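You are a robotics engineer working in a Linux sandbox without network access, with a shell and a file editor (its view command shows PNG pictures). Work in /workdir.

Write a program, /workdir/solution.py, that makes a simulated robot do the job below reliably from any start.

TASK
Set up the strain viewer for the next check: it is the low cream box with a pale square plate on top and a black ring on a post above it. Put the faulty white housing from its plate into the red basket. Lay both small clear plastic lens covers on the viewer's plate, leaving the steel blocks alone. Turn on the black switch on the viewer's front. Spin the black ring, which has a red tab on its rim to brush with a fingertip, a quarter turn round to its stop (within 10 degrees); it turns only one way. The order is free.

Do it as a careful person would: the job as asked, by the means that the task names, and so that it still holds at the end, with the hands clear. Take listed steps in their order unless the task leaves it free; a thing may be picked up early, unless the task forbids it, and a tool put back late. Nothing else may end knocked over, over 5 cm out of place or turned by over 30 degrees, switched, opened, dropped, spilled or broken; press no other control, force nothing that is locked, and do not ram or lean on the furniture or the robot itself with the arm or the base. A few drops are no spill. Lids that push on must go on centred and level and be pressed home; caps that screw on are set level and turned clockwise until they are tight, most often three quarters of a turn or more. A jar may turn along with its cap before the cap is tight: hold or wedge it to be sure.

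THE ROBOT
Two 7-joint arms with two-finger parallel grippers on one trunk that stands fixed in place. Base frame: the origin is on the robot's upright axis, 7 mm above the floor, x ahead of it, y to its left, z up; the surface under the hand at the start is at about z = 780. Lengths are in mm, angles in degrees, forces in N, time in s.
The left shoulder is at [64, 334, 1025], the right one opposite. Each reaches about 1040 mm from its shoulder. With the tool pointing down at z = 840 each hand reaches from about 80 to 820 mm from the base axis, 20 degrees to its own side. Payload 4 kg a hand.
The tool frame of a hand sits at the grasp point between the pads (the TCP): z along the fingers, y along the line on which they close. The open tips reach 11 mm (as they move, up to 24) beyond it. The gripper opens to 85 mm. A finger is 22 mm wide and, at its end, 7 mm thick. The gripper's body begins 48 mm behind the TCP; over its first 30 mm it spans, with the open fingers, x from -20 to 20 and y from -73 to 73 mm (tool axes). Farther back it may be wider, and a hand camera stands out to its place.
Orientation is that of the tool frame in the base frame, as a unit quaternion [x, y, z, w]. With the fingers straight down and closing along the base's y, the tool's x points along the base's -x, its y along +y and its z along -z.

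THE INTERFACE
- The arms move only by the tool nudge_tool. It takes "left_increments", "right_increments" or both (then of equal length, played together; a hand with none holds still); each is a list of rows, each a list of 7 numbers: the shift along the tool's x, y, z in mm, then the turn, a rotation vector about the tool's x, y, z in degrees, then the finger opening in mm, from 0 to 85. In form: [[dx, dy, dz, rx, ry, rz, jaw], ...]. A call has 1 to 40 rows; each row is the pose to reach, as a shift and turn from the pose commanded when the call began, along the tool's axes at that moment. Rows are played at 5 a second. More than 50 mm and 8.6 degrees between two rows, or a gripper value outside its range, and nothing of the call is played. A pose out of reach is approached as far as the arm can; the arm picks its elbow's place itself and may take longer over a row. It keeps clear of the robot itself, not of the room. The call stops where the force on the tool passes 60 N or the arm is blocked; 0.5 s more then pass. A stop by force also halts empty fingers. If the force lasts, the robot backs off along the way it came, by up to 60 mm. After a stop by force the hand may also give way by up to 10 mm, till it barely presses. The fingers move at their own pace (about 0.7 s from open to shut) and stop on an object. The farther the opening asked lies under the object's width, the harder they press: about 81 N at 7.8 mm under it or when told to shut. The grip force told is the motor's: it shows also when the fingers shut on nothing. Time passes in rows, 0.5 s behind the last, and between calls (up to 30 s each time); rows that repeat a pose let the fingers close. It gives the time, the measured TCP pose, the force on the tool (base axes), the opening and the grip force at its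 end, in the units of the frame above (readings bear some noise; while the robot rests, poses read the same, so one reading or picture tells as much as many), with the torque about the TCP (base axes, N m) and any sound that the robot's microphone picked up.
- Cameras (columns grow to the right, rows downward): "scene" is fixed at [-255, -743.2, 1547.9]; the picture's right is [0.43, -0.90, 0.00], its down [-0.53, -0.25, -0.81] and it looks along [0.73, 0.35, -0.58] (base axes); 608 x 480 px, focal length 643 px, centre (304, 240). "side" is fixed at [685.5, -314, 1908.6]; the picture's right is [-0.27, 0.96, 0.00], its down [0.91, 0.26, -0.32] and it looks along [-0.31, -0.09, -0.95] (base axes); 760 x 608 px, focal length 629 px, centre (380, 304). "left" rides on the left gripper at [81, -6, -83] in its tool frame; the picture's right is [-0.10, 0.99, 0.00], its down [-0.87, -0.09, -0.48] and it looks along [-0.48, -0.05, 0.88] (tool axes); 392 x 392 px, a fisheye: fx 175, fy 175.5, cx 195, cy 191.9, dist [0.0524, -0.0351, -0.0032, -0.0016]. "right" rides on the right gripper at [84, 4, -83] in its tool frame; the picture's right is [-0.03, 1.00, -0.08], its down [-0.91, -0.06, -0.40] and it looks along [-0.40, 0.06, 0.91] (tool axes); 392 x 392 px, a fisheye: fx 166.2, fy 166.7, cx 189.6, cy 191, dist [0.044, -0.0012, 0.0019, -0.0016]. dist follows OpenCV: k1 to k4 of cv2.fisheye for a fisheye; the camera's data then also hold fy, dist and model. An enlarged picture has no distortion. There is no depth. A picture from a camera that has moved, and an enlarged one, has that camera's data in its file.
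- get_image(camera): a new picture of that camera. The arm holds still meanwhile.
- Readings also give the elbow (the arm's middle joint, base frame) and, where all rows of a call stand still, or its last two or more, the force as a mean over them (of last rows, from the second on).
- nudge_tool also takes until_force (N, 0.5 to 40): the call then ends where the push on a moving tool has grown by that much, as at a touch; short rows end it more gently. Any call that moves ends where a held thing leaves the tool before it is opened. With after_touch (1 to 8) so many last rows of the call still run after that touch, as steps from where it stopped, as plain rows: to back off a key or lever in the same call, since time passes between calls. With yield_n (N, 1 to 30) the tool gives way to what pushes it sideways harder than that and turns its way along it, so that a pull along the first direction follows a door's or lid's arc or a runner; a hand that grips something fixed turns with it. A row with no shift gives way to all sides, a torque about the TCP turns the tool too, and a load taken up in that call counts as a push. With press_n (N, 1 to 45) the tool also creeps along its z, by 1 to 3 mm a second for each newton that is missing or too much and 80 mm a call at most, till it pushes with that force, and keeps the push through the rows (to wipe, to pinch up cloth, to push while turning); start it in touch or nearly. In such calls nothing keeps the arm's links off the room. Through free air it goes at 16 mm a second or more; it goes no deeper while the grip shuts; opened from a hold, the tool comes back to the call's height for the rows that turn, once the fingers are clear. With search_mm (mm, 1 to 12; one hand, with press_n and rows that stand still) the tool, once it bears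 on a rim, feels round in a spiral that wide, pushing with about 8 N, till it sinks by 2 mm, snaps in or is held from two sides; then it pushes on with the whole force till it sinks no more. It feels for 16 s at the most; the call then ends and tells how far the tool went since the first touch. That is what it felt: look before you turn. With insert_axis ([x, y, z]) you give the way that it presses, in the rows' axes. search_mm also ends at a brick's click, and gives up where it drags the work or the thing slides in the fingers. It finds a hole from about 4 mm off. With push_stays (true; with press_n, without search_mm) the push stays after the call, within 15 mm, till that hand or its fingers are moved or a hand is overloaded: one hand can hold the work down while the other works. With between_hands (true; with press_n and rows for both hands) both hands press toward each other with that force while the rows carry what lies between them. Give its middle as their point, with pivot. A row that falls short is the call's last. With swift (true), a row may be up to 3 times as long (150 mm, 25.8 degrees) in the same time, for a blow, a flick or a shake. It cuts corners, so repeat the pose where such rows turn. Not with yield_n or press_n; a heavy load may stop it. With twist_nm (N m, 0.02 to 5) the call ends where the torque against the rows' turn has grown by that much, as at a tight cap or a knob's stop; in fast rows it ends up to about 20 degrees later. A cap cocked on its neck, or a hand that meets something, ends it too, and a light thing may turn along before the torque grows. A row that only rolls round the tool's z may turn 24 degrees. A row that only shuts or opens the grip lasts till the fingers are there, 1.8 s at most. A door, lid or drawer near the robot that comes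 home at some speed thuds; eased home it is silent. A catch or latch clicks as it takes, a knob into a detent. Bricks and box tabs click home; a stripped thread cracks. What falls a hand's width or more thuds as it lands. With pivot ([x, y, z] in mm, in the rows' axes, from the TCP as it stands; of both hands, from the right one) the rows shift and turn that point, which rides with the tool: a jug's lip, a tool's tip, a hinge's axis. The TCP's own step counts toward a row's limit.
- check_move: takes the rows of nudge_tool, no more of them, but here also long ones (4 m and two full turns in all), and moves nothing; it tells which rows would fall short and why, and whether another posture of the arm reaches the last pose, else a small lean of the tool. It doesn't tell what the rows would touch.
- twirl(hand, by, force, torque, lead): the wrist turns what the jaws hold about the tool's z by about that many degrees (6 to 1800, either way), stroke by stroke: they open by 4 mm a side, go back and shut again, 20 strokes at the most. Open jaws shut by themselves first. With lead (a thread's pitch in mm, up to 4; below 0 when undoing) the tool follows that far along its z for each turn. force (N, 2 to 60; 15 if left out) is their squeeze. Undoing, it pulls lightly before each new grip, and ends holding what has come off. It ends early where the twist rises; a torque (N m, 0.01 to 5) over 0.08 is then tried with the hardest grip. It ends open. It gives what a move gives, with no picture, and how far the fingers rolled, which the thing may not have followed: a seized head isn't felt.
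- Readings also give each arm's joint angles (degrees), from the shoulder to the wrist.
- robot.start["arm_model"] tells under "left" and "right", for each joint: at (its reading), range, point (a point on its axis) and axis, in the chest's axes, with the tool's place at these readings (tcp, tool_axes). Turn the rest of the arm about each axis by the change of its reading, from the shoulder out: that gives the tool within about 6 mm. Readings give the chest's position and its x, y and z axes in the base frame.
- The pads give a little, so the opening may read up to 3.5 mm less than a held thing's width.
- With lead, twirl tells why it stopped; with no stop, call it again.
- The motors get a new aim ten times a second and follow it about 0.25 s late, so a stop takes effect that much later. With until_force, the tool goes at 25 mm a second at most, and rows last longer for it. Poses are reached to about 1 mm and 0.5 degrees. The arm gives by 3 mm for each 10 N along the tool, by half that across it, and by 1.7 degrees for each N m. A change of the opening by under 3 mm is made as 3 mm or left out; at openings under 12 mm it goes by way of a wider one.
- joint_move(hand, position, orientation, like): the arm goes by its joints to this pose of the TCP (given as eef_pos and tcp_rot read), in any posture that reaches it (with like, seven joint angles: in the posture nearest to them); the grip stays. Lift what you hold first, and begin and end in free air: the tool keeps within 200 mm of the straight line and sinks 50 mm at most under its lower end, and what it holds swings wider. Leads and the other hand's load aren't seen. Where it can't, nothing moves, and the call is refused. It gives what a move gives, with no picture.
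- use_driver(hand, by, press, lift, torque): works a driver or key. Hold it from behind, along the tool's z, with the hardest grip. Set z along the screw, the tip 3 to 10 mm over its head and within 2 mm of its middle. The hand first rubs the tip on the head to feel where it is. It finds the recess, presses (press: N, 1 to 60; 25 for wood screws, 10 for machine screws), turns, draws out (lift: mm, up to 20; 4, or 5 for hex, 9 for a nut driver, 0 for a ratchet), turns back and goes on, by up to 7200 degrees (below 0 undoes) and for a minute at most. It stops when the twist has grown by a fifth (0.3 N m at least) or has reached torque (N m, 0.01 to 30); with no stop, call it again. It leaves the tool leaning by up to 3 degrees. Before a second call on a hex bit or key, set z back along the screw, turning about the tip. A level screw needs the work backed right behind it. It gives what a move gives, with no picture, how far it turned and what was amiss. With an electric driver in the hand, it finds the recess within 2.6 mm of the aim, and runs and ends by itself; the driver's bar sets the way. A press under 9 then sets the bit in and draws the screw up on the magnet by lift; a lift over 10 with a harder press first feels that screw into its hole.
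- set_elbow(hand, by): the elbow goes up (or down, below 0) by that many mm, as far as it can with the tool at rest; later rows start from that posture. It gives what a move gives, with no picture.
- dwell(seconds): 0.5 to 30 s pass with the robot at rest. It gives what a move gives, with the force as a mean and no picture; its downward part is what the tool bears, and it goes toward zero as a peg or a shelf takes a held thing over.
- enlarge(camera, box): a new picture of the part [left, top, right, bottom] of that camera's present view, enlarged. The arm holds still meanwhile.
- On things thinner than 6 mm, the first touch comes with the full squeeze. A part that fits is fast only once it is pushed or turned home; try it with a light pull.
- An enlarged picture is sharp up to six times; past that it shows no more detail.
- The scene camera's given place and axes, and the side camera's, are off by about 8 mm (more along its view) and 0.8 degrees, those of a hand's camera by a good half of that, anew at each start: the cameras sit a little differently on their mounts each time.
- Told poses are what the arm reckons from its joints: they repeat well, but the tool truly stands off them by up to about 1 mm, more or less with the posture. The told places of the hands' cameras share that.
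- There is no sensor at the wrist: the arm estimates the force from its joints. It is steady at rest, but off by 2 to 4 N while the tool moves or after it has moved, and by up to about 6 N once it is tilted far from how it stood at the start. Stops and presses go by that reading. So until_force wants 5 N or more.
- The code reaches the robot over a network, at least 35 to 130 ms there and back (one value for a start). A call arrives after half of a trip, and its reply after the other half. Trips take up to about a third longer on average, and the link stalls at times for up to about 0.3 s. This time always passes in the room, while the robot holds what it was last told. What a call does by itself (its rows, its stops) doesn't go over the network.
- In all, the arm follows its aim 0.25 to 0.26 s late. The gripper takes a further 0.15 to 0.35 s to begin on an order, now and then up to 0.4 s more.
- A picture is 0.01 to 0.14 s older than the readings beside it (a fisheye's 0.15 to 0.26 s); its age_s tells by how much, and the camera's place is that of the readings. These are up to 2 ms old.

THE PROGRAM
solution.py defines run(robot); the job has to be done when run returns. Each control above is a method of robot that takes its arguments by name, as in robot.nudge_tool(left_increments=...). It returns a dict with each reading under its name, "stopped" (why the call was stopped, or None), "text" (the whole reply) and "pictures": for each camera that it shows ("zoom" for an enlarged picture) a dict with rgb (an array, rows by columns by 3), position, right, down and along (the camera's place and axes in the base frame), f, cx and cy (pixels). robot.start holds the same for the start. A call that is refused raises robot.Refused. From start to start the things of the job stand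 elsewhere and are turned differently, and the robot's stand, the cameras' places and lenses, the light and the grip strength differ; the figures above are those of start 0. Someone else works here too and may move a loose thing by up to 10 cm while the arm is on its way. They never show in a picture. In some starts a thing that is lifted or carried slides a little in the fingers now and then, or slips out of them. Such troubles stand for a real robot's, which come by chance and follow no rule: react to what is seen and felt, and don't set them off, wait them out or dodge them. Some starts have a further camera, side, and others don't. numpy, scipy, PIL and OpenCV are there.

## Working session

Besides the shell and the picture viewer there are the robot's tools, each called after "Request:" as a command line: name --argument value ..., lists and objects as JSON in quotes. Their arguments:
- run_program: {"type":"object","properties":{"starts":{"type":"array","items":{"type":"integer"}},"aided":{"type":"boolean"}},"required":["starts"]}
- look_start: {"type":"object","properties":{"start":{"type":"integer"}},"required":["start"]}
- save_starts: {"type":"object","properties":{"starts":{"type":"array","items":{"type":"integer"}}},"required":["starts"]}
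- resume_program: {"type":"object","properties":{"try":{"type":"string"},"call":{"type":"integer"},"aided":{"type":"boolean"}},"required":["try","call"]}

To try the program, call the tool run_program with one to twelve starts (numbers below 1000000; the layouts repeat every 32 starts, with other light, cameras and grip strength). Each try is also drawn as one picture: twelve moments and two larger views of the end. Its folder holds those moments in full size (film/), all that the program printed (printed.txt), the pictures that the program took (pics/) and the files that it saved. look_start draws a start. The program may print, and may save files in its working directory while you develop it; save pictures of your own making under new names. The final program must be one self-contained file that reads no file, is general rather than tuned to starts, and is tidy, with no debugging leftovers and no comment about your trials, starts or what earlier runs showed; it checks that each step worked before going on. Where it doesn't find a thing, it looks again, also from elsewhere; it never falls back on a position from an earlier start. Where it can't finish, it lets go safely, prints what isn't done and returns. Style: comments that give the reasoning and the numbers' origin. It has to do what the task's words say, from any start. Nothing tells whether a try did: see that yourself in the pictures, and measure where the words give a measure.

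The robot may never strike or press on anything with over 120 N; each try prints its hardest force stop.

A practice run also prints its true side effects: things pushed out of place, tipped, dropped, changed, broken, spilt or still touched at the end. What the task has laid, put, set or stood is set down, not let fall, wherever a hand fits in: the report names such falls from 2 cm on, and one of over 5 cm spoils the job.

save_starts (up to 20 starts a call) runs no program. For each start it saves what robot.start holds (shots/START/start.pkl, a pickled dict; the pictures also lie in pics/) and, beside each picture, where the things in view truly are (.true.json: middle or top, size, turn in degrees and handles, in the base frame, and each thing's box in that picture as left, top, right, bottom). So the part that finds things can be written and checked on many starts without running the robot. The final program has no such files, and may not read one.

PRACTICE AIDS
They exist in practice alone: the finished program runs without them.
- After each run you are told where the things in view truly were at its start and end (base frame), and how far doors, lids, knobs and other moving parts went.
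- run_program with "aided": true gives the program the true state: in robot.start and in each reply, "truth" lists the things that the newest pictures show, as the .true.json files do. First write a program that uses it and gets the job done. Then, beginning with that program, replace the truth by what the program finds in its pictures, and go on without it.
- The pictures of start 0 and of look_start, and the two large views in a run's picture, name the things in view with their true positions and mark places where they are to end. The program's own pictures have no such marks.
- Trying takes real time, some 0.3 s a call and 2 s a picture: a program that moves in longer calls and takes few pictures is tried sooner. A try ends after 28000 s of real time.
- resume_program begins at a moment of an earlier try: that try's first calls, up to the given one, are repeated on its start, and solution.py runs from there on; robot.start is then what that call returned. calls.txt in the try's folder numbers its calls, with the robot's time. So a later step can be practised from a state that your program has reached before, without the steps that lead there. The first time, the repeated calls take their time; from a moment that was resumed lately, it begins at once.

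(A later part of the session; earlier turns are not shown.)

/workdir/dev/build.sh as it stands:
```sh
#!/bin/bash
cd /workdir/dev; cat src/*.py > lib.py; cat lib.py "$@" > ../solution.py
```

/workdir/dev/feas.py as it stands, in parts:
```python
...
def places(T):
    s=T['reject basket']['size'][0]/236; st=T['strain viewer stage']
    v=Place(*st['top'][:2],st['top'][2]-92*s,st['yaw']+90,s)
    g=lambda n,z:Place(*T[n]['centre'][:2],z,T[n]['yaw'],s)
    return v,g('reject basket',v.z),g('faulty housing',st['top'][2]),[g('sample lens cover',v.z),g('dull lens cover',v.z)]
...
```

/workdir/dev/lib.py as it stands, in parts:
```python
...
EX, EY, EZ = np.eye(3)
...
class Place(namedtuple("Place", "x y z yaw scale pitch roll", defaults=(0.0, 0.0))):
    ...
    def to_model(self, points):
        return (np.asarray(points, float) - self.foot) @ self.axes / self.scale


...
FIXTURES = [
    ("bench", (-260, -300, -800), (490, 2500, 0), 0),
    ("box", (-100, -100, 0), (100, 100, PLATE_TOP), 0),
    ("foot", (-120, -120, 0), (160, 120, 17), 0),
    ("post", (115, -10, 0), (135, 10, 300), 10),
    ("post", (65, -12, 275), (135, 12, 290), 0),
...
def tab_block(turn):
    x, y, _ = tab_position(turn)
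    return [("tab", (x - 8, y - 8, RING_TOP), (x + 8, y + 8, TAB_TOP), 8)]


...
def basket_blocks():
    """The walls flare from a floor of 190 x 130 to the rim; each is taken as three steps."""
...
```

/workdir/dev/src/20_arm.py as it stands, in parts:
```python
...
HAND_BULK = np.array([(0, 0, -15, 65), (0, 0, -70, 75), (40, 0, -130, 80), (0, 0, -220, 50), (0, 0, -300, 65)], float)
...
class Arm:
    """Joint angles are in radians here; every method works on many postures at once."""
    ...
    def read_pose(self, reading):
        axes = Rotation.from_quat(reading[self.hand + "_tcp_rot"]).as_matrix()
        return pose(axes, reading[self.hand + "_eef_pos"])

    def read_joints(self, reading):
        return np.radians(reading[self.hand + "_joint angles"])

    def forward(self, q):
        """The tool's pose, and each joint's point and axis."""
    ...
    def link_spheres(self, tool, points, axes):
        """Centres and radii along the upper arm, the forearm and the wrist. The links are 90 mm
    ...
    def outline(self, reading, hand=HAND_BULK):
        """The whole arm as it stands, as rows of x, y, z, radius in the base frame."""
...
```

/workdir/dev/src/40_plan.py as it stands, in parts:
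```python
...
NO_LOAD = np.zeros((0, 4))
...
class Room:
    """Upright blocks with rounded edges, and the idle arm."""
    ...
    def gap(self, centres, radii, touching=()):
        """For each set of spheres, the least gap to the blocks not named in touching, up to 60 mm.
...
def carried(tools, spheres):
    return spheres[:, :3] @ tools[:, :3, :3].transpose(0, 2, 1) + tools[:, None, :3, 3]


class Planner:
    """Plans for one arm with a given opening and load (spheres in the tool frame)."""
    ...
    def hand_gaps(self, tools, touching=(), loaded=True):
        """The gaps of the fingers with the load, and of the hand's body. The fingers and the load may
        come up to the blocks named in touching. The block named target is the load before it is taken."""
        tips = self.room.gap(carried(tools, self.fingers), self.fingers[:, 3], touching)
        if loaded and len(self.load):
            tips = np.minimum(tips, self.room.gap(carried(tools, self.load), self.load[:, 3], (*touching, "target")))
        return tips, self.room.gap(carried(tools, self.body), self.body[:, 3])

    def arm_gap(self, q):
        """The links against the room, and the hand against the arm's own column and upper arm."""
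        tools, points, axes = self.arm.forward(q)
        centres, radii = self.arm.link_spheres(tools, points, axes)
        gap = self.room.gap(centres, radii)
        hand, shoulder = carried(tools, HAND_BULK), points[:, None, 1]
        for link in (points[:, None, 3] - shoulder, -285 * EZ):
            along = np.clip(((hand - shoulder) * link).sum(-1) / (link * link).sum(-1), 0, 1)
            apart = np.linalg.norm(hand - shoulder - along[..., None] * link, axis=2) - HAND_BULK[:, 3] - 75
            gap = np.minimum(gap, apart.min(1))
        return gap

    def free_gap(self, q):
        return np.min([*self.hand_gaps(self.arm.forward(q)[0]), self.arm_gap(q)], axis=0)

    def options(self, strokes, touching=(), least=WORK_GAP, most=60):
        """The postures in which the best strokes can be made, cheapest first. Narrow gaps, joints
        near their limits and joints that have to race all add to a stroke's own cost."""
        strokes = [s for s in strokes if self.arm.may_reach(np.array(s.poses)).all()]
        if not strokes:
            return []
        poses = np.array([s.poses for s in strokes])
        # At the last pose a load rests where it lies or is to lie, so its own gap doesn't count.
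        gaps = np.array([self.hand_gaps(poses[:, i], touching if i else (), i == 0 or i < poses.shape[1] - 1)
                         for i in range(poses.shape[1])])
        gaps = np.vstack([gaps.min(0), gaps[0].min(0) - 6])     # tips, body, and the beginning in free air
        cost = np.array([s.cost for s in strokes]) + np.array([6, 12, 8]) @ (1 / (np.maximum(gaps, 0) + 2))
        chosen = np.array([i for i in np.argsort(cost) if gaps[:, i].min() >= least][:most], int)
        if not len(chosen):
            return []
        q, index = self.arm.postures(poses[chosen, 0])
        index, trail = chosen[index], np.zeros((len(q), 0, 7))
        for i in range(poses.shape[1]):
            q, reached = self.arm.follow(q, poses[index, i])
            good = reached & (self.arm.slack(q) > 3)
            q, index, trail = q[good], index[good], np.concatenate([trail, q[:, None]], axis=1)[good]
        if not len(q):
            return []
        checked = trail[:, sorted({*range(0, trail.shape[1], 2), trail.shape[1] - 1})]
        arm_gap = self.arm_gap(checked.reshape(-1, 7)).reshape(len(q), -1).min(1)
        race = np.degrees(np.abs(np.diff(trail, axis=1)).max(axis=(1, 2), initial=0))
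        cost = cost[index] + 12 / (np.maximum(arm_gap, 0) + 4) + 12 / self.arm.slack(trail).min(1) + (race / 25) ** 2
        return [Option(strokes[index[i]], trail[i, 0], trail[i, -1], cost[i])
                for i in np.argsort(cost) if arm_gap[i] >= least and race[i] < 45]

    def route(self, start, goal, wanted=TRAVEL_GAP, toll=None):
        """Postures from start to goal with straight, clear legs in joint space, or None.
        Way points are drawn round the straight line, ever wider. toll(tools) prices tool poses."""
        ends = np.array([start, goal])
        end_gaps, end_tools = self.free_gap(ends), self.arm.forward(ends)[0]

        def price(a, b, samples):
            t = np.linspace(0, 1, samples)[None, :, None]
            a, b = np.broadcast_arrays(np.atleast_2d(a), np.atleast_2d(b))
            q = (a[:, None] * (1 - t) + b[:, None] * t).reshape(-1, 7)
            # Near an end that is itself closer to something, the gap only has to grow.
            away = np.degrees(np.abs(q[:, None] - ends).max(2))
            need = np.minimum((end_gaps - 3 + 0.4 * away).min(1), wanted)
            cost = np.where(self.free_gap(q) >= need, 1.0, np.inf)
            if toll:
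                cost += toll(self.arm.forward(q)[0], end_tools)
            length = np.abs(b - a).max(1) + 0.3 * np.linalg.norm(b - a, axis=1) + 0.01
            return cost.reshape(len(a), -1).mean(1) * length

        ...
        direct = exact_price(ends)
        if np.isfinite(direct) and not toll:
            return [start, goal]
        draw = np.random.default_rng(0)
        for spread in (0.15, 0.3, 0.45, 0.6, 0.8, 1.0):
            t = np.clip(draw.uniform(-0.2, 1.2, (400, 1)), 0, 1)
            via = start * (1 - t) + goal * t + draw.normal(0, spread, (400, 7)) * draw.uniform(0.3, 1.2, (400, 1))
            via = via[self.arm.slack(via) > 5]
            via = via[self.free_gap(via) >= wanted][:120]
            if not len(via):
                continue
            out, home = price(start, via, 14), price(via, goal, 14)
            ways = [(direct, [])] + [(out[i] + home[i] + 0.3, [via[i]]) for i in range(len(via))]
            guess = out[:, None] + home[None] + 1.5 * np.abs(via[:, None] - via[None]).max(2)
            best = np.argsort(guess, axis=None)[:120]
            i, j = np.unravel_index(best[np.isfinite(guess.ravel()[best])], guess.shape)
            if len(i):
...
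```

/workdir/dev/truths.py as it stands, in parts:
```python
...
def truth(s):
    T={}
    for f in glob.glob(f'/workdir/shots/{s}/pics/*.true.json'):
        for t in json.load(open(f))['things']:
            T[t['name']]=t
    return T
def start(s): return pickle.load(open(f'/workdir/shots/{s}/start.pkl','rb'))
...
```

```bash
cd /workdir/dev; cat ef.py fitv.py a.txt b.txt; ls ../runs ../runs/004_start1 ../runs/004_start1/pics | head -80; cat ../shots/0/pics/000_scene.true.json | head -150
```

```text
import numpy as np, cv2, json
from scipy.spatial import ConvexHull
from scipy.spatial.transform import Rotation as Rot
from scipy.optimize import least_squares
class Solid:
    def __init__(self, pts, tone='light', smooth=False, name=''):
        self.pts=pts=np.asarray(pts,float); self.tone=tone; self.name=name
        h=ConvexHull(pts); eq=h.equations
        self.planes=np.unique(eq.round(5),axis=0)
        E=[];N=[]
        for i,(tri,nb) in enumerate(zip(h.simplices,h.neighbors)):
            for k,j in enumerate(nb):
                if j>i and eq[i,:3]@eq[j,:3]<0.9995:
                    E.append(np.delete(tri,k)); N.append([eq[i],eq[j]])
        self.E=np.array(E); self.N=np.array(N)
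        self.sharp=(self.N[:,0,:3]*self.N[:,1,:3]).sum(1)<(0.1 if smooth else 0.8)
def ngon(r,n,a0=0): a=np.radians(a0)+np.arange(n)*2*np.pi/n; return r*np.c_[np.cos(a),np.sin(a)]
def prism(xy,*zs): return np.vstack([np.c_[xy,np.full(len(xy),z)] for z in zs])
def cbox(lo,hi,c=0):
    lo=np.array(lo,float);hi=np.array(hi,float); m=(lo+hi)/2; h=(hi-lo)/2
    sg=np.array([[a,b,d] for a in(-1,1) for b in(-1,1) for d in(-1,1)])
    if c==0: return m+sg*h
    return np.vstack([m+sg*(h-c+c*np.eye(3)[k]) for k in range(3)])
def hidden(P,C,solids,shrink=0.3):
    out=np.zeros(len(P),bool); D=C-P
    for s in solids:
        a=P@s.planes[:,:3].T+s.planes[:,3]+shrink; b=D@s.planes[:,:3].T
        t=-a/np.where(np.abs(b)<1e-9,1e-9,b)
        out|=np.maximum(np.where(b<0,t,-9).max(1),0)<np.minimum(np.where(b>=0,t,9).min(1),1)
    return out
def samples(solids,C,step,occl=()):
    out=[]
    for k,s in enumerate(solids):
        fr=(s.N[...,:3]@C+s.N[...,3])>0; sil=fr[:,0]!=fr[:,1]
        use=sil|(fr.all(1)&s.sharp&(s.tone=='light'))
        for (i,j),sl in zip(s.E[use],sil[use]):
            L=np.linalg.norm(s.pts[i]-s.pts[j]); n=int(L/step+.7)
            for t in (np.arange(n)+.5)/max(n,1): out.append((k,i,j,t,sl))
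    off=np.cumsum([0]+[len(s.pts) for s in solids]); o=np.array(out); k=o[:,0].astype(int)
    I=off[k]+o[:,1].astype(int); J=off[k]+o[:,2].astype(int); t=o[:,3]
    V=np.vstack([s.pts for s in solids]); P=V[I]+(V[J]-V[I])*t[:,None]
    ok=~hidden(P,C,list(solids)+list(occl))
    return I[ok],J[ok],t[ok],k[ok]
def search(img,u,n,rng,thr=4):
    ts=np.arange(-rng-1,rng+1.01,.5)
    m=(u[:,None]+n[:,None]*ts[None,:,None]-.5).astype(np.float32)
    pr=cv2.remap(img,m[...,0],m[...,1],cv2.INTER_LINEAR,borderMode=cv2.BORDER_REPLICATE)
    g=np.linalg.norm(pr[:,2:]-pr[:,:-2],axis=2); ts=ts[1:-1]
    pk=(g[:,1:-1]>=g[:,2:])&(g[:,1:-1]>g[:,:-2])
    sc=np.where(pk,np.sqrt(g[:,1:-1])*np.exp(-.5*(ts[1:-1]/rng)**2),0); b=sc.argmax(1)+1; r=np.arange(len(u))
    a,c,d=g[r,b-1],g[r,b],g[r,b+1]; off=ts[b]+.25*(a-d)/np.minimum(a-2*c+d,-1e-6)
    H,W=img.shape[:2]
    ok=(sc.max(1)>0)&(c>thr)&(u[:,0]>3)&(u[:,1]>3)&(u[:,0]<W-3)&(u[:,1]<H-3)
    return u+n*off[:,None],ok
def camproj(v,x,P):
    # x: 6-dof correction of the object's pose in this view
    o,R,s=v['fr']; Q=o+s*(Rot.from_rotvec(x[:3]).apply(P)+x[3:])@R.T
    d=Q-v['position']; z=d@v['along']
    return np.stack([v['cx']+v['f']*(d@v['right'])/z,v['cy']+v['f']*(d@v['down'])/z],-1)
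def campos(v,x):
    o,R,s=v['fr']; return Rot.from_rotvec(-x[:3]).apply((v['position']-o)@R/s-x[3:])
def match(v,solids,step,rng_mm,tones=None,thr=3):
    C=campos(v,v['x']); I,J,t,k=samples(solids,C,step)
    if tones: m=np.array([solids[i].tone in tones for i in k]); I,J,t,k=I[m],J[m],t[m],k[m]
    V=np.vstack([s.pts for s in solids]); P=V[I]+(V[J]-V[I])*t[:,None]
    u=camproj(v,v['x'],P); d=camproj(v,v['x'],V[J])-camproj(v,v['x'],V[I]); n=d[:,::-1]*[1,-1]; n/=np.linalg.norm(n,axis=1)[:,None]+1e-9
    px=v['f']/np.linalg.norm(C-V.mean(0))
    if 'img' not in v: v['img']=cv2.GaussianBlur(v['rgb'].astype(np.float32),(0,0),.8)
    w,ok=search(v['img'],u,n,max(2,round(rng_mm*px)),thr)
    return I[ok],J[ok],t[ok,None],w[ok],n[ok]/px
def resid(v,x,V,m):
    I,J,t,w,n=m; return ((camproj(v,x,V[I]+(V[J]-V[I])*t)-w)*n).sum(1)
def draw(v,solids,up=2):
    im=cv2.resize(v['rgb'][:,:,::-1],None,fx=up,fy=up,interpolation=cv2.INTER_CUBIC)
    V=np.vstack([s.pts for s in solids]);C=campos(v,v['x'])
    I,J,t,k=samples(solids,C,4*np.linalg.norm(C-V.mean(0))/v['f'])
    for u in camproj(v,v['x'],V[I]+(V[J]-V[I])*t[:,None]): cv2.circle(im,(int(u[0]*up),int(u[1]*up)),1,(0,255,0),-1)
    return im
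from ef import *; from vis0 import load,frame; from truths import *; from mont import *
P0=dict(pl=70,bx=100,bz=90,bc=8,bb=12,x0=-120,x1=160,by=120,bh=12,ro=66.9,ri=60,rh=4,tr=7,t1=325,ax0=65,ax1=135,aw=12,az0=275,az1=290,px=125,pr=10,pz=300,kr=11,kx=-108,ka=15,kb=5,kx1=-128,bo=104,bo2=144,br=7.4,bt=18,rz=283,bch=2.5)
def pts(p):
    g=type('P',(),p); o=[]
    o.append((cbox([-g.pl,-g.pl,g.bz],[g.pl,g.pl,92]),'light',False))
    o.append((cbox([-g.bx,-g.bx,g.bb],[g.bx,g.bx,g.bz],g.bc),'light',False))
    o.append((cbox([g.x0,-g.by,0],[g.x1,g.by,g.bh],g.bch),'light',False))
    o.append((np.vstack([prism(ngon(g.ro,12),-g.rh,g.rh),prism(ngon(g.ri,12),-8,8)])+[-5,0,g.rz],'dark',False))
    o.append((prism(ngon(g.tr,16),291,g.t1)+[-65,0,0],'red',True))
    o.append((cbox([g.ax0,-g.aw,g.az0],[g.ax1,g.aw,g.az1],3),'dark',False))
    o.append((prism(ngon(g.pr,16),10,g.pz)+[g.px,0,0],'steel',True))
    o.append((prism(ngon(g.kr,16),-100,g.kx)[:,[2,0,1]]+[0,0,52],'dark',True))
    o.append((Rot.from_euler('x',-45,degrees=True).apply(cbox([g.kx1,-g.kb,-g.ka],[g.kx,g.kb,g.ka],2))+[0,0,52],'dark',False))
    for x in (-g.bo,g.bo2):
        for y in (-g.bo,g.bo): o.append((prism(ngon(g.br,12),g.bh,g.bt)+[x,y,0],'steel',True))
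    return o
mk=lambda p:[Solid(*a) for a in pts(p)]
if __name__=='__main__':
  views=[]
  for s,f in [(0,'003_start0/pics/008')]+[(s,f'004_start{s}/pics/0{k}') for s in(1,15,19) for k in(10,14)]:
    v=load('../runs/'+f+'_zoom'); v['fr']=frame(truth(s)); v['x']=np.zeros(6); views.append(v)
  S=mk(P0); V=np.vstack([s.pts for s in S]); W=np.r_[[1/.015]*3,[1/15]*3]
  for v in views:
    for r,tn in [(25,('dark','red'))]*3+[(12,('dark','red'))]*2+[(6,None),(4,None),(3,None)]:
        m=match(v,S,4,r,tn); v['x']=least_squares(lambda x:np.r_[resid(v,x,V,m),x*W*r/3],v['x'],loss='soft_l1',f_scale=r/5,x_scale=1/W).x
  for k in (1,2,4):
    v=load(f'../runs/003_start0/pics/00{k}_zoom'); v['fr']=frame(truth(0)); v['x']=np.array([0,0,0,-1.5,-6,0.]) if k==1 else views[7]['x'].copy()
    for r in (5,3,2):
        m=match(v,S,3,r); x0=v['x'].copy(); v['x']=least_squares(lambda x:np.r_[resid(v,x,V,m),(x-x0)*W*5],v['x'],loss='soft_l1',f_scale=r/5,x_scale=1/W).x
    views.append(v)
  keys=list(P0); p=np.array([P0[k] for k in keys],float); p0=p.copy(); G=[0,1,2,3,4,5,6,7,7,7]
  for r in (4,3,2,1.5,1.2):
    S=mk(dict(zip(keys,p))); M=[match(v,S,3 if i!=8 else 1,r) for i,v in enumerate(views)]
    def f(z):
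        V=np.vstack([a[0] for a in pts(dict(zip(keys,z[:len(p)])))]); X=z[len(p):].reshape(-1,6)
        return np.concatenate([resid(v,X[g],V,m) for v,g,m in zip(views,G,M)]+[(X*W).ravel()*.5,(z[:len(p)]-p0)*.05])
    z=least_squares(f,np.r_[p,np.concatenate([v['x'] for v in views[:8]])],loss='cauchy',f_scale=r/4,max_nfev=12,x_scale='jac'); p=z.x[:len(p)]
    for v,g in zip(views,G): v['x']=z.x[len(p):].reshape(-1,6)[g]
    print(np.median(abs(z.fun)))
  print(dict(zip(keys,p.round(1).tolist())))
  S=mk(dict(zip(keys,p))); mont([draw(v,S) for v in [views[i] for i in (1,3,5,7,8,9)]],'m1.png',3,w=680)
  import pickle; pickle.dump(views,open('views0.pkl','wb'))
0 sw 3.1 ring 2.4 H (94, (6.8, 0, 37, 'dn', 24)) C (34, (5.9, 270, 44, 'dn', 25)) C (56, (5.9, 90, 37, 'dn', 22)) 9s
1 sw 2.0 ring 3.2 H (15, (11.4, -20, 44, 'dn', 79)) C (55, (5.0, 180, 37, 'dn', 10)) C (21, (7.0, 270, 44, 'dn', 28)) 6s
2 sw 2.4 ring 3.0 H (22, (8.6, 190, 20, 'dn', 62)) C (90, (5.5, 270, 37, 'dn', 11)) C (36, (6.8, -10, 30, 'dn', 55)) 7s
3 sw 3.7 ring 3.3 H (81, (11.3, 180, 57, 'up', 134)) C (69, (5.5, 90, 37, 'dn', 15)) C (44, (6.7, 0, 30, 'dn', 82)) 11s
4 sw 2.7 ring 2.8 H (23, (10.0, 180, 44, 'dn', 41)) C (40, (5.2, 0, 37, 'dn', 18)) C (46, (5.6, 90, 37, 'dn', 18)) 7s
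5 sw 3.1 ring 2.4 H (17, (10.6, 170, 37, 'dn', 50)) C (36, (5.5, 180, 44, 'dn', 13)) C (42, (6.6, 270, 44, 'dn', 51)) 6s
6 sw 1.9 ring 3.2 H (36, (7.7, 190, 30, 'dn', 74)) C (99, (5.3, 0, 30, 'dn', 19)) C (38, (5.4, 180, 30, 'dn', 24)) 7s
7 sw 2.0 ring 2.6 H (45, (7.0, -10, 37, 'dn', 21)) C (24, (5.9, 90, 44, 'dn', 17)) C (0, (99,)) 5s
8 sw 2.4 ring 2.8 H (66, (7.3, 180, 30, 'dn', 99)) C (80, (5.6, 90, 37, 'dn', 18)) C (62, (5.3, 180, 44, 'dn', 34)) 8s
9 sw 2.0 ring 3.2 H (71, (6.3, 0, 20, 'dn', 41)) C (47, (5.6, 90, 37, 'dn', 22)) C (19, (6.4, 0, 30, 'dn', 55)) 7s
10 sw 2.8 ring 2.5 H (72, (6.5, 0, 37, 'dn', 70)) C (84, (5.8, 0, 44, 'dn', 28)) C (37, (5.3, 180, 44, 'dn', 15)) 8s
11 sw 2.4 ring 2.4 H (30, (8.0, 0, 37, 'dn', 53)) C (112, (6.0, 90, 37, 'dn', 11)) C (36, (6.3, 270, 37, 'dn', 47)) 8s
12 sw 2.6 ring 2.4 H (47, (7.3, 0, 37, 'dn', 34)) C (91, (5.8, 270, 37, 'dn', 9)) C (53, (6.0, 0, 37, 'dn', 35)) 9s
13 sw 2.5 ring 2.4 H (78, (7.1, 180, 30, 'dn', 44)) C (92, (5.3, 180, 44, 'dn', 20)) C (48, (5.7, 180, 44, 'dn', 35)) 9s
14 sw 2.2 ring 2.4 H (2, (13.5, -20, 50, 'dn', 33)) C (22, (6.5, 80, 44, 'dn', 15)) C (16, (7.4, 280, 44, 'dn', 43)) 5s
15 sw 3.3 ring 3.7 H (82, (7.9, 0, 44, 'dn', 43)) C (87, (5.8, 180, 37, 'dn', 27)) C (52, (6.5, 90, 30, 'dn', 29)) 8s
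16 sw 2.2 ring 2.5 H (11, (10.1, 170, 44, 'dn', 56)) C (26, (6.8, 100, 44, 'dn', 29)) C (36, (6.3, 10, 44, 'dn', 37)) 6s
17 sw 3.9 ring 2.4 H (57, (6.5, 180, 37, 'dn', 23)) C (58, (6.1, 90, 37, 'dn', 6)) C (58, (6.1, 0, 44, 'dn', 57)) 9s
18 sw 2.0 ring 2.6 H (46, (6.3, 180, 37, 'dn', 46)) C (28, (5.3, 0, 44, 'dn', 27)) C (32, (6.9, -10, 37, 'dn', 29)) 7s
19 sw 2.1 ring 2.5 H (65, (6.8, 180, 44, 'dn', 31)) C (33, (6.3, 180, 44, 'dn', 13)) C (51, (5.9, 0, 44, 'dn', 38)) 7s
20 sw 2.6 ring 2.7 H (75, (6.3, 0, 30, 'dn', 42)) C (57, (5.5, 90, 37, 'dn', 14)) C (6, (8.4, 10, 30, 'dn', 23)) 7s
21 sw 2.4 ring 3.0 H (54, (8.4, 190, 30, 'dn', 56)) C (122, (5.5, 180, 30, 'dn', 16)) C (39, (5.4, 180, 44, 'dn', 35)) 8s
22 sw 2.5 ring 3.1 H (73, (7.5, 0, 30, 'dn', 51)) C (99, (5.1, 180, 30, 'dn', 12)) C (1, (99,)) 7s
23 sw 3.1 ring 2.4 H (87, (6.5, 0, 30, 'dn', 61)) C (44, (5.4, 180, 44, 'dn', 21)) C (48, (6.3, 90, 37, 'dn', 49)) 8s
24 sw 2.6 ring 2.4 H (72, (6.2, 0, 20, 'dn', 33)) C (53, (5.9, -10, 44, 'dn', 17)) C (41, (5.2, 180, 44, 'dn', 24)) 9s
25 sw 2.9 ring 2.4 H (0, (99,)) C (44, (5.5, 0, 37, 'dn', 14)) C (41, (5.9, 90, 37, 'dn', 24)) 6s
26 sw 3.2 ring 2.4 H (28, (8.5, 170, 44, 'dn', 67)) C (88, (6.0, 180, 30, 'dn', 38)) C (48, (5.3, 0, 37, 'dn', 18)) 9s
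27 sw 2.0 ring 3.9 H (6, (99,)) C (18, (7.3, 260, 37, 'dn', 17)) C (3, (10.4, 250, 44, 'up', 26)) 4s
28 sw 2.5 ring 3.0 H (99, (6.7, 0, 30, 'dn', 45)) C (64, (5.6, 0, 30, 'dn', 31)) C (16, (8.1, 260, 57, 'up', 14)) 8s
29 sw 2.4 ring 3.2 H (56, (8.1, 180, 30, 'dn', 47)) C (78, (5.1, 0, 37, 'dn', 10)) C (62, (5.9, 90, 30, 'dn', 25)) 8s
30 sw 2.9 ring 2.4 H (72, (6.2, 0, 37, 'dn', 34)) C (50, (5.1, 0, 44, 'dn', 13)) C (66, (5.7, 180, 37, 'dn', 11)) 9s
31 sw 3.3 ring 2.4 H (50, (7.1, 0, 44, 'dn', 64)) C (69, (5.7, 90, 44, 'dn', 10)) C (64, (5.6, 180, 44, 'dn', 32)) 9s
../runs:
003_start0
004_start1
004_start15
004_start19
005_start0

../runs/004_start1:
calls.txt
film
film.png
pics
printed.txt
solution.py

../runs/004_start1/pics:
000_left.json
000_left.png
000_right.json
000_right.png
000_scene.json
000_scene.png
000_side.json
000_side.png
001_zoom.json
001_zoom.png
002_zoom.json
002_zoom.png
003_zoom.json
003_zoom.png
004_zoom.json
004_zoom.png
005_zoom.json
005_zoom.png
006_zoom.json
006_zoom.png
007_zoom.json
007_zoom.png
008_zoom.json
008_zoom.png
009_zoom.json
009_zoom.png
010_zoom.json
010_zoom.png
011_zoom.json
011_zoom.png
012_zoom.json
012_zoom.png
013_zoom.json
013_zoom.png
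014_zoom.json
014_zoom.png
015_zoom.json
015_zoom.png
016_zoom.json
016_zoom.png
017_zoom.json
017_zoom.png
{"time_s": 0.0, "things": [{"name": "faulty housing", "centre": [436.0, -486.0, 878.0], "size": [64.0, 46.0, 19.0], "yaw": 85.0, "tilt": 0, "foot_top_z": [868.0, 887.0], "box": [329, 302, 374, 336]}, {"name": "reject basket", "centre": [495.0, -230.0, 809.0], "size": [226.0, 169.0, 59.0], "yaw": 141.0, "tilt": 0, "foot_top_z": [780.0, 838.0], "box": [155, 231, 306, 331]}, {"name": "sample lens cover", "centre": [592.0, -719.0, 788.0], "size": [50.0, 33.0, 15.0], "yaw": -80.0, "tilt": 0, "foot_top_z": [780.0, 795.0], "box": [494, 329, 527, 352]}, {"name": "strain viewer stage", "top": [497.0, -538.0, 868.0], "size": [115.0, 115.0], "yaw": -93.0}, {"name": "dull lens cover", "centre": [719.0, -381.0, 788.0], "size": [50.0, 33.0, 15.0], "yaw": 10.0, "tilt": 0, "foot_top_z": [780.0, 795.0], "box": [343, 238, 364, 259]}, {"name": "strain viewer switch", "centre": [389.0, -533.0, 830.0], "handles": [[383.0, -532.0, 830.0]], "moves": "turns", "axis": [1.0, -0.05, 0.0], "pivot": [401.0, -533.0, 830.0], "now": 0.0, "shut_open": [0.0, 90.0], "box": [354, 357, 374, 380]}, {"name": "strain viewer filter ring", "centre": [490.0, -538.0, 1052.0], "handles": [[435.0, -535.0, 1079.0]], "moves": "turns", "axis": [0.0, 0.0, 1.0], "pivot": [492.0, -538.0, 1051.0], "now": 0.0, "shut_open": [0.0, 90.0], "box": [358, 187, 448, 240]}, {"name": "thickness gauge plunger", "centre": [508.0, -11.0, 1022.0], "handles": [[508.0, -11.0, 1096.0]], "moves": "slides", "axis": [0.0, 0.0, -1.0], "now": -0.0, "shut_open": [0.0, 43.0], "box": [105, 108, 138, 228]}]}
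```

View /workdir/start0/pics/000_scene.png

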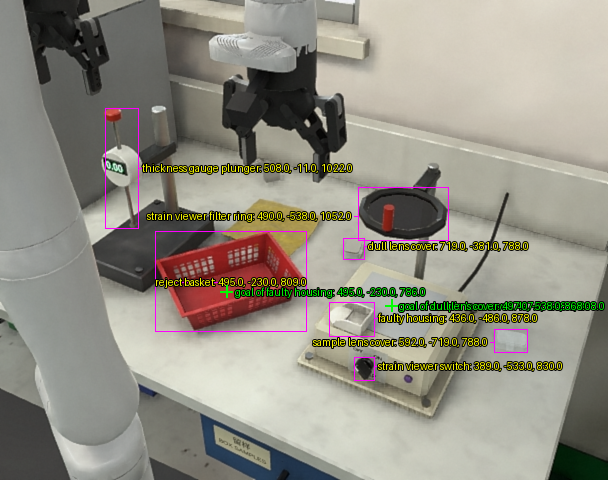

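View /workdir/start0/pics/000_side.png

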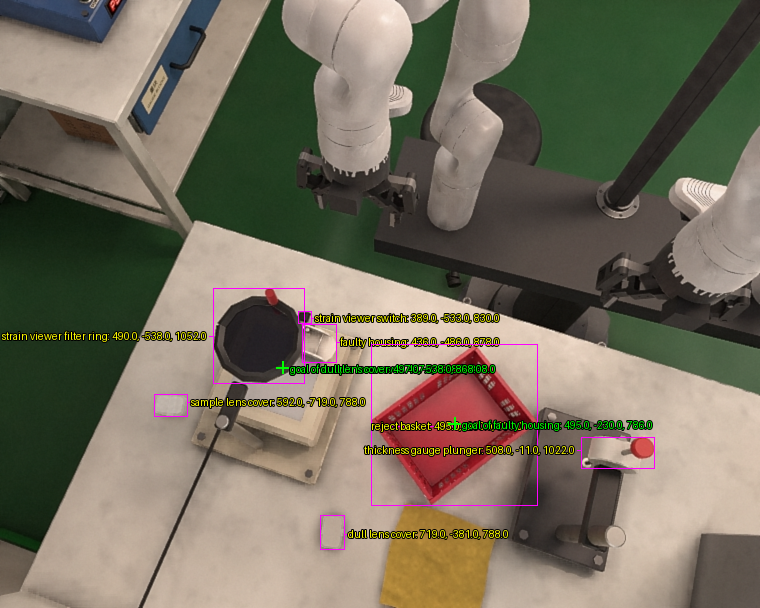

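```bash
cd /workdir/dev; cat > t1.py <<'E'
from feas import *
I=lambda v:np.round(v).astype(int).tolist()
for n in range(32):
    d=start(n); v,b,h,cs=places(truth(n)); arms=sorted([Arm(k,d) for k in('left','right')],key=lambda a:np.linalg.norm(a.shoulder-v.foot))
    room=Room([(v,FIXTURES+tab_block(0)),(b,basket_blocks())],NO_LOAD)
    print(n,arms[0].hand,'sh',I(v.to_model(arms[0].shoulder)),I(v.to_model(arms[1].shoulder)),'work',I(v.to_model(arms[0].read_pose(d)[:3,3])),'idle',I(v.to_model(arms[1].read_pose(d)[:3,3])),'gaps',[int(Planner(a,room,85).free_gap(a.read_joints(d))[0]) for a in arms],'bask',I(v.to_model(b.foot)[:2]),'cam',I(v.to_model(d['pictures']['scene']['position'])))
print(np.degrees(arms[0].low),np.degrees(arms[0].high))
E
OMP_NUM_THREADS=1 python3 t1.py; cat ../runs/005_start0/calls.txt | cut -c1-250 | head -20
```

```text
0 right sh [-467, 193, 256] [-503, 881, 256] work [-186, 97, 427] idle [-158, 482, 449] gaps [60, 42] bask [-19, 321] cam [-773, -255, 802]
1 right sh [-490, 221, 131] [-468, 834, 131] work [-394, -88, 228] idle [-177, 828, 228] gaps [60, 60] bask [-90, 349] cam [-192, -527, 878]
2 right sh [-432, 214, 147] [-453, 836, 147] work [-323, -90, 246] idle [-158, 852, 246] gaps [60, 60] bask [-82, 333] cam [121, 932, 1114]
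3 right sh [243, -450, 176] [-208, -901, 176] work [107, -275, 418] idle [-426, -691, 277] gaps [24, -20] bask [-101, 299] cam [-692, -315, 1160]
4 right sh [-426, 168, 160] [-404, 800, 160] work [-337, -148, 260] idle [-103, 795, 260] gaps [60, 21] bask [-172, 414] cam [129, -546, 768]
5 right sh [-478, 175, 266] [-406, 867, 266] work [-154, 76, 428] idle [-122, 430, 428] gaps [6, 18] bask [-105, 317] cam [8, -897, 1170]
6 right sh [-555, 264, 157] [-489, 889, 157] work [-259, 228, 256] idle [-192, 863, 256] gaps [-26, 60] bask [-138, 261] cam [-13, 1125, 1349]
7 right sh [-591, 308, 256] [-543, 999, 256] work [-388, 241, 481] idle [-152, 599, 427] gaps [-15, 60] bask [-28, 333] cam [409, -809, 1626]
8 right sh [-418, 256, 167] [-429, 891, 167] work [-304, -61, 268] idle [-126, 901, 268] gaps [60, -26] bask [-165, 311] cam [87, 1045, 1054]
9 right sh [-509, 208, 136] [-455, 822, 136] work [-438, -102, 234] idle [-164, 801, 233] gaps [60, -24] bask [-137, 300] cam [96, -681, 1203]
10 right sh [-445, 248, 237] [-433, 931, 237] work [-178, 241, 426] idle [-116, 536, 426] gaps [60, 14] bask [-96, 300] cam [89, 811, 968]
11 right sh [-465, 322, 256] [-428, 1013, 256] work [-138, 238, 427] idle [-28, 637, 426] gaps [8, 57] bask [-111, 281] cam [-581, 130, 1078]
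12 right sh [-498, 280, 285] [-572, 988, 285] work [-123, 148, 431] idle [-194, 606, 430] gaps [60, 0] bask [-111, 277] cam [-622, -100, 1057]
13 right sh [-479, 278, 255] [-503, 963, 255] work [-154, 218, 427] idle [-76, 613, 427] gaps [9, 59] bask [-95, 335] cam [-768, -39, 970]
14 right sh [-536, 358, 291] [-598, 1070, 291] work [-237, 272, 471] idle [-134, 700, 432] gaps [60, 60] bask [-135, 251] cam [-240, -555, 911]
15 right sh [162, -385, 128] [98, -992, 128] work [-125, -349, 224] idle [-191, -967, 225] gaps [60, 60] bask [-44, 206] cam [-605, 596, 1116]
16 right sh [-463, 404, 255] [-451, 1102, 255] work [-170, 298, 429] idle [-126, 700, 450] gaps [9, 37] bask [-67, 282] cam [226, 794, 1102]
17 right sh [-441, 176, 300] [-416, 890, 300] work [-102, 96, 462] idle [-3, 451, 431] gaps [11, 58] bask [4, 329] cam [-673, -270, 928]
18 right sh [-543, 363, 243] [-531, 1052, 243] work [-291, 233, 427] idle [-208, 679, 427] gaps [60, 23] bask [-13, 381] cam [-805, -349, 1330]
19 right sh [-570, 337, 274] [-484, 1036, 274] work [-307, 188, 429] idle [-110, 591, 430] gaps [0, 60] bask [-154, 236] cam [69, -493, 735]
20 right sh [-427, 204, 168] [-449, 844, 168] work [-122, 209, 269] idle [-145, 860, 269] gaps [60, 60] bask [-26, 264] cam [189, -828, 967]
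21 right sh [-431, 188, 144] [-409, 806, 144] work [-344, -124, 241] idle [-116, 801, 241] gaps [60, 31] bask [-87, 256] cam [-347, -534, 866]
22 right sh [-359, 235, 133] [-380, 848, 133] work [-252, -67, 230] idle [-89, 863, 230] gaps [60, 3] bask [-12, 316] cam [-310, -588, 779]
23 right sh [-468, 189, 240] [-384, 873, 240] work [-205, 46, 427] idle [-110, 433, 428] gaps [60, 13] bask [-140, 333] cam [172, -879, 1153]
24 right sh [-518, 203, 252] [-434, 890, 252] work [-223, 80, 428] idle [-60, 490, 428] gaps [60, 57] bask [-45, 260] cam [-85, -851, 1059]
25 right sh [-472, 212, 249] [-520, 899, 249] work [-204, 229, 467] idle [-168, 509, 428] gaps [60, 20] bask [-123, 274] cam [-279, -612, 738]
26 right sh [-414, 234, 246] [-414, 920, 246] work [-185, 198, 481] idle [-85, 576, 468] gaps [-25, 38] bask [-87, 311] cam [-484, -523, 873]
27 left sh [-314, -490, 152] [161, -904, 152] work [-122, -260, 252] idle [362, -681, 252] gaps [-23, 37] bask [-82, 256] cam [-654, 419, 1328]
28 right sh [-384, 214, 139] [-449, 834, 139] work [-89, 240, 237] idle [-155, 870, 238] gaps [60, 60] bask [-151, 265] cam [-406, -675, 1206]
29 right sh [-404, 231, 134] [-447, 850, 134] work [-109, 247, 233] idle [-153, 875, 233] gaps [60, 60] bask [-87, 281] cam [-491, -293, 976]
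30 right sh [-478, 233, 274] [-441, 933, 274] work [-237, 190, 506] idle [-41, 507, 430] gaps [-33, 58] bask [-149, 346] cam [-1033, -557, 920]
31 right sh [-416, 224, 248] [-428, 907, 248] work [-204, 180, 456] idle [-8, 556, 426] gaps [-27, 57] bask [-183, 414] cam [-674, -357, 831]
[-175. -126. -175.    2. -175. -117. -175.] [175. 126. 175. 145. 175. 117. 175.]
1 6.3 s joint_move
2 7.6 s nudge_tool
3 7.7 s enlarge
4 9.6 s nudge_tool
5 9.7 s enlarge
6 11.4 s nudge_tool
7 11.5 s enlarge
8 13.7 s nudge_tool
9 13.7 s enlarge
10 21.4 s joint_move
11 23.7 s nudge_tool
12 23.8 s enlarge
13 25.7 s nudge_tool
14 25.8 s enlarge
15 27.8 s nudge_tool
16 27.8 s enlarge
17 29.6 s nudge_tool
18 29.6 s enlarge
19 29.7 s get_image
20 37.8 s joint_move
```

```bash
cd /workdir/dev; ls ../runs/005_start0/pics | head -30; cat ../runs/005_start0/pics/001_zoom.json; df -h /workdir; du -sh ../runs/* ; rm views0.pkl; python3 -c "
from truths import *
d=start(0); print({k:(v if k not in('pictures','arm_model','text') else '..') for k,v in d.items()}); print({k:v for k,v in d['pictures']['right'].items() if k!='rgb'})"
```

```text
000_left.json
000_left.png
000_right.json
000_right.png
000_scene.json
000_scene.png
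000_side.json
000_side.png
004_zoom.json
004_zoom.png
006_zoom.json
006_zoom.png
009_zoom.json
009_zoom.png
011_zoom.json
011_zoom.png
015_zoom.json
015_zoom.png
017_zoom.json
017_zoom.png
020_zoom.json
020_zoom.png
022_zoom.json
022_zoom.png
023_side.json
023_side.png
Filesystem      Size  Used Avail Use% Mounted on
/dev/vda        252G  1.7G   80G   3% /
8.5M	../runs/003_start0
13M	../runs/004_start1
11M	../runs/004_start15
12M	../runs/004_start19
11M	../runs/005_start0
{'stopped': None, 'text': '..', 'time': 0.0, 'left_eef_pos': [369.8, -69.6, 1210.3], 'left_tcp_rot': [0.0, 1.0, 0.0, 0.0], 'left_ft_force': [0.0, 0.0, 0.0], 'left_ft_torque': [0.0, 0.0, 0.0], 'left_width': 85.1, 'left_gripper_force': 0.0, 'left_joint angles': [47.0, 32.9, -16.0, 31.4, 9.6, 116.4, 123.8], 'left_elbow': [218.9, 168.1, 1379.1], 'right_eef_pos': [324.2, -436.2, 1188.8], 'right_tcp_rot': [0.002, 1.0, 0.0, 0.0], 'right_ft_force': [0.0, 0.0, 0.0], 'right_ft_torque': [0.0, 0.0, 0.0], 'right_width': 85.1, 'right_gripper_force': 0.0, 'right_joint angles': [-31.3, -3.2, -8.4, 83.3, -0.5, 99.9, -157.3], 'right_elbow': [35.8, -322.1, 1444.9], 'chest position': [-0.1, -0.1, 1024.8], 'chest axes': [[1.0, -0.0004, 0.0], [0.0004, 1.0, 0.0], [0.0, 0.0, 1.0]], 'pictures': '..', 'arm_model': '..'}
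{'position': array([ 240. , -432.3, 1271.5]), 'right': array([0.0349, 0.9961, 0.082 ]), 'down': array([ 0.9135, -0.065 ,  0.4015]), 'along': array([ 0.4053,  0.0609, -0.9121]), 'f': 166.2, 'cx': 189.6, 'cy': 191.0, 'fy': 166.7, 'dist': array([ 0.044 , -0.0012,  0.0019, -0.0016]), 'model': 'fisheye', 'age_s': 0.186}cat: ../runs/005_start0/pics/001_zoom.json: No such file or directory
```

```bash
cd /workdir/dev; python3 - <<'E'
import re
p='src/40_plan.py'; s=open(p).read()
old=s[s.index("    def arm_gap(self, q):"):s.index("    def options(self")]
new='''    def arm_gaps(self, q):
        """The links against the room, and the hand against the arm's own upper arm and column."""
        tools, points, axes = self.arm.forward(q)
        gaps = [self.room.gap(*self.arm.link_spheres(tools, points, axes))]
        hand, shoulder = carried(tools, HAND_BULK), points[:, None, 1]
        for link in (points[:, None, 3] - shoulder, -285 * EZ):
            along = np.clip(((hand - shoulder) * link).sum(-1) / (link * link).sum(-1), 0, 1)
            apart = np.linalg.norm(hand - shoulder - along[..., None] * link, axis=2) - HAND_BULK[:, 3] - 75
            gaps.append(apart.min(1))
        return gaps

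    def gaps(self, q):
        """For each posture: the fingers with the load, the hand's body, and the three of arm_gaps."""
        return np.column_stack([*self.hand_gaps(self.arm.forward(q)[0]), *self.arm_gaps(q)])

'''
s=s.replace(old,new)
s=s.replace("arm_gap = self.arm_gap(checked.reshape(-1, 7)).reshape(len(q), -1).min(1)","arm_gap = np.min(self.arm_gaps(checked.reshape(-1, 7)), axis=0).reshape(len(q), -1).min(1)")
s=s.replace("end_gaps, end_tools = self.free_gap(ends)","end_gaps, end_tools = self.gaps(ends)")
s=s.replace("need = np.minimum((end_gaps - 3 + 0.4 * away).min(1), wanted)","need = np.minimum((end_gaps - 3 + 0.4 * away[..., None]).min(1), wanted)")
s=s.replace("np.where(self.free_gap(q) >= need, 1.0, np.inf)","np.where((self.gaps(q) >= need).all(1), 1.0, np.inf)")
s=s.replace("via[self.free_gap(via) >= wanted]","via[self.gaps(via).min(1) >= wanted]")
open(p,'w').write(s)
E
./build.sh; cat > t1.py <<'E'
from feas import *
I=lambda v:np.round(v).astype(int).tolist()
for n in range(32):
    d=start(n); v,b,h,cs=places(truth(n)); arms=sorted([Arm(k,d) for k in('left','right')],key=lambda a:np.linalg.norm(a.shoulder-v.foot))
    g=[(v,FIXTURES+tab_block(0)),(b,basket_blocks())]
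    print(n,[I(Planner(a,Room(g,o.outline(d)),85).gaps(a.read_joints(d))[0]) for a,o in (arms,arms[::-1])],[I(np.degrees(a.read_joints(d))) for a in arms])
E
OMP_NUM_THREADS=1 python3 t1.py
```

```text
0 [[60, 60, 60, 110, 197], [60, 60, 43, 110, 404]] [[-31, -3, -8, 83, 0, 100, -157], [47, 33, -16, 31, 10, 116, 124]]
1 [[60, 60, 60, 162, 225], [60, 60, 60, 107, 201]] [[-43, 4, 31, 87, -2, 89, -106], [-68, 30, -106, 90, 29, 98, 144]]
2 [[60, 60, 60, 160, 224], [60, 60, 60, 107, 200]] [[-95, 5, -25, 87, 2, 89, -110], [-68, 29, -105, 90, 28, 97, 145]]
3 [[60, 60, 25, 80, 214], [55, 35, -21, 117, 200]] [[-63, -9, -41, 69, -6, 118, -161], [-107, -15, -84, 90, -15, 92, -157]]
4 [[60, 60, 60, 160, 224], [60, 29, 22, 107, 201]] [[-95, 5, -25, 87, 2, 89, -110], [-68, 29, -105, 90, 28, 97, 145]]
5 [[60, 60, 7, 117, 219], [60, 60, 18, 138, 383]] [[69, 15, 104, 82, -14, 101, -147], [49, 28, -3, 46, 1, 107, 128]]
6 [[60, 60, -27, 116, 200], [60, 60, 60, 108, 201]] [[-107, -17, -81, 90, -17, 93, -154], [-68, 29, -105, 90, 28, 97, 145]]
7 [[60, 60, -15, 82, 170], [60, 60, 60, 107, 422]] [[-68, -15, -32, 80, -9, 112, -147], [41, 36, 0, 29, 0, 115, 139]]
8 [[60, 60, 60, 163, 227], [60, 53, -26, 114, 201]] [[-44, 5, 31, 87, -2, 89, -105], [-109, -20, -78, 90, -20, 94, -150]]
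9 [[60, 60, 60, 160, 224], [60, 60, -24, 113, 200]] [[-98, 5, -29, 87, 2, 89, -110], [-109, -21, -77, 90, -21, 95, -148]]
10 [[60, 60, 60, 90, 181], [60, 60, 15, 117, 388]] [[82, -20, 54, 84, 16, 107, 155], [52, 28, 5, 39, -3, 113, 131]]
11 [[60, 60, 8, 114, 222], [57, 59, 60, 113, 413]] [[67, 16, 105, 81, -16, 103, -144], [35, 34, -15, 33, 9, 113, 136]]
12 [[60, 60, 60, 140, 255], [60, 60, 1, 147, 380]] [[15, 9, 50, 79, -7, 96, -146], [56, 27, 11, 50, -5, 103, 132]]
13 [[60, 60, 9, 115, 221], [59, 60, 60, 105, 421]] [[70, 14, 105, 81, -14, 103, -147], [41, 36, -1, 29, 0, 115, 139]]
14 [[60, 60, 60, 111, 201], [60, 60, 60, 127, 427]] [[-31, -3, -9, 83, 0, 100, -158], [37, 38, -21, 34, 14, 109, 131]]
15 [[60, 60, 60, 116, 191], [60, 60, 60, 107, 200]] [[80, -7, 74, 93, 7, 89, 173], [-68, 30, -106, 90, 29, 98, 144]]
16 [[60, 60, 10, 114, 210], [60, 60, 38, 118, 388]] [[-115, -11, -76, 81, -11, 102, -143], [44, 29, -16, 38, 8, 113, 126]]
17 [[60, 60, 11, 118, 216], [59, 60, 60, 130, 431]] [[72, 12, 103, 83, -12, 99, -150], [43, 38, -5, 34, 3, 108, 134]]
18 [[60, 60, 60, 107, 194], [60, 60, 24, 129, 371]] [[-50, -5, -21, 82, -2, 102, -151], [45, 25, -6, 46, 3, 109, 130]]
19 [[60, 60, 1, 113, 190], [60, 60, 60, 117, 428]] [[-110, -13, -67, 86, -12, 98, -138], [41, 37, -6, 31, 4, 112, 136]]
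20 [[60, 60, 60, 111, 200], [60, 60, 60, 109, 200]] [[-70, 25, -102, 90, 24, 95, 150], [-69, 28, -104, 90, 27, 96, 147]]
21 [[60, 60, 60, 162, 226], [60, 45, 32, 101, 190]] [[-71, 4, 2, 87, 0, 89, -107], [106, -30, 68, 93, 28, 98, 143]]
22 [[60, 60, 60, 162, 224], [60, 17, 4, 98, 191]] [[-69, 4, 4, 87, 0, 89, -107], [109, -34, 66, 93, 31, 100, 139]]
23 [[60, 60, 60, 109, 206], [60, 60, 14, 117, 393]] [[-24, -3, -2, 80, 0, 102, -158], [54, 29, 9, 38, -5, 113, 132]]
24 [[60, 60, 60, 115, 215], [58, 60, 60, 110, 413]] [[-16, 0, 0, 80, 0, 100, -164], [37, 34, -10, 32, 7, 114, 138]]
25 [[60, 60, 60, 87, 197], [60, 60, 21, 123, 397]] [[88, -20, 55, 78, 18, 112, 153], [52, 30, 0, 38, 0, 112, 128]]
26 [[60, 60, -25, 83, 192], [60, 60, 38, 105, 372]] [[-82, -16, -45, 76, -12, 115, -147], [40, 26, -14, 38, 7, 117, 130]]
27 [[60, 60, -24, 113, 200], [60, 60, 38, 86, 191]] [[-109, -21, -77, 90, -21, 95, -148], [117, -42, 60, 93, 37, 107, 128]]
28 [[60, 60, 60, 111, 201], [60, 60, 60, 98, 191]] [[-70, 25, -102, 90, 25, 95, 150], [110, -34, 66, 93, 31, 101, 139]]
29 [[60, 60, 60, 116, 190], [60, 60, 60, 107, 200]] [[80, -7, 74, 93, 7, 89, 174], [-68, 30, -106, 90, 29, 98, 144]]
30 [[60, 60, -33, 85, 191], [59, 60, 60, 111, 434]] [[-87, -17, -48, 77, -14, 114, -146], [44, 39, -1, 28, 1, 114, 136]]
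31 [[60, 60, -28, 83, 164], [58, 60, 60, 101, 421]] [[-75, -17, -37, 83, -11, 111, -145], [40, 36, -1, 27, 1, 117, 139]]
```

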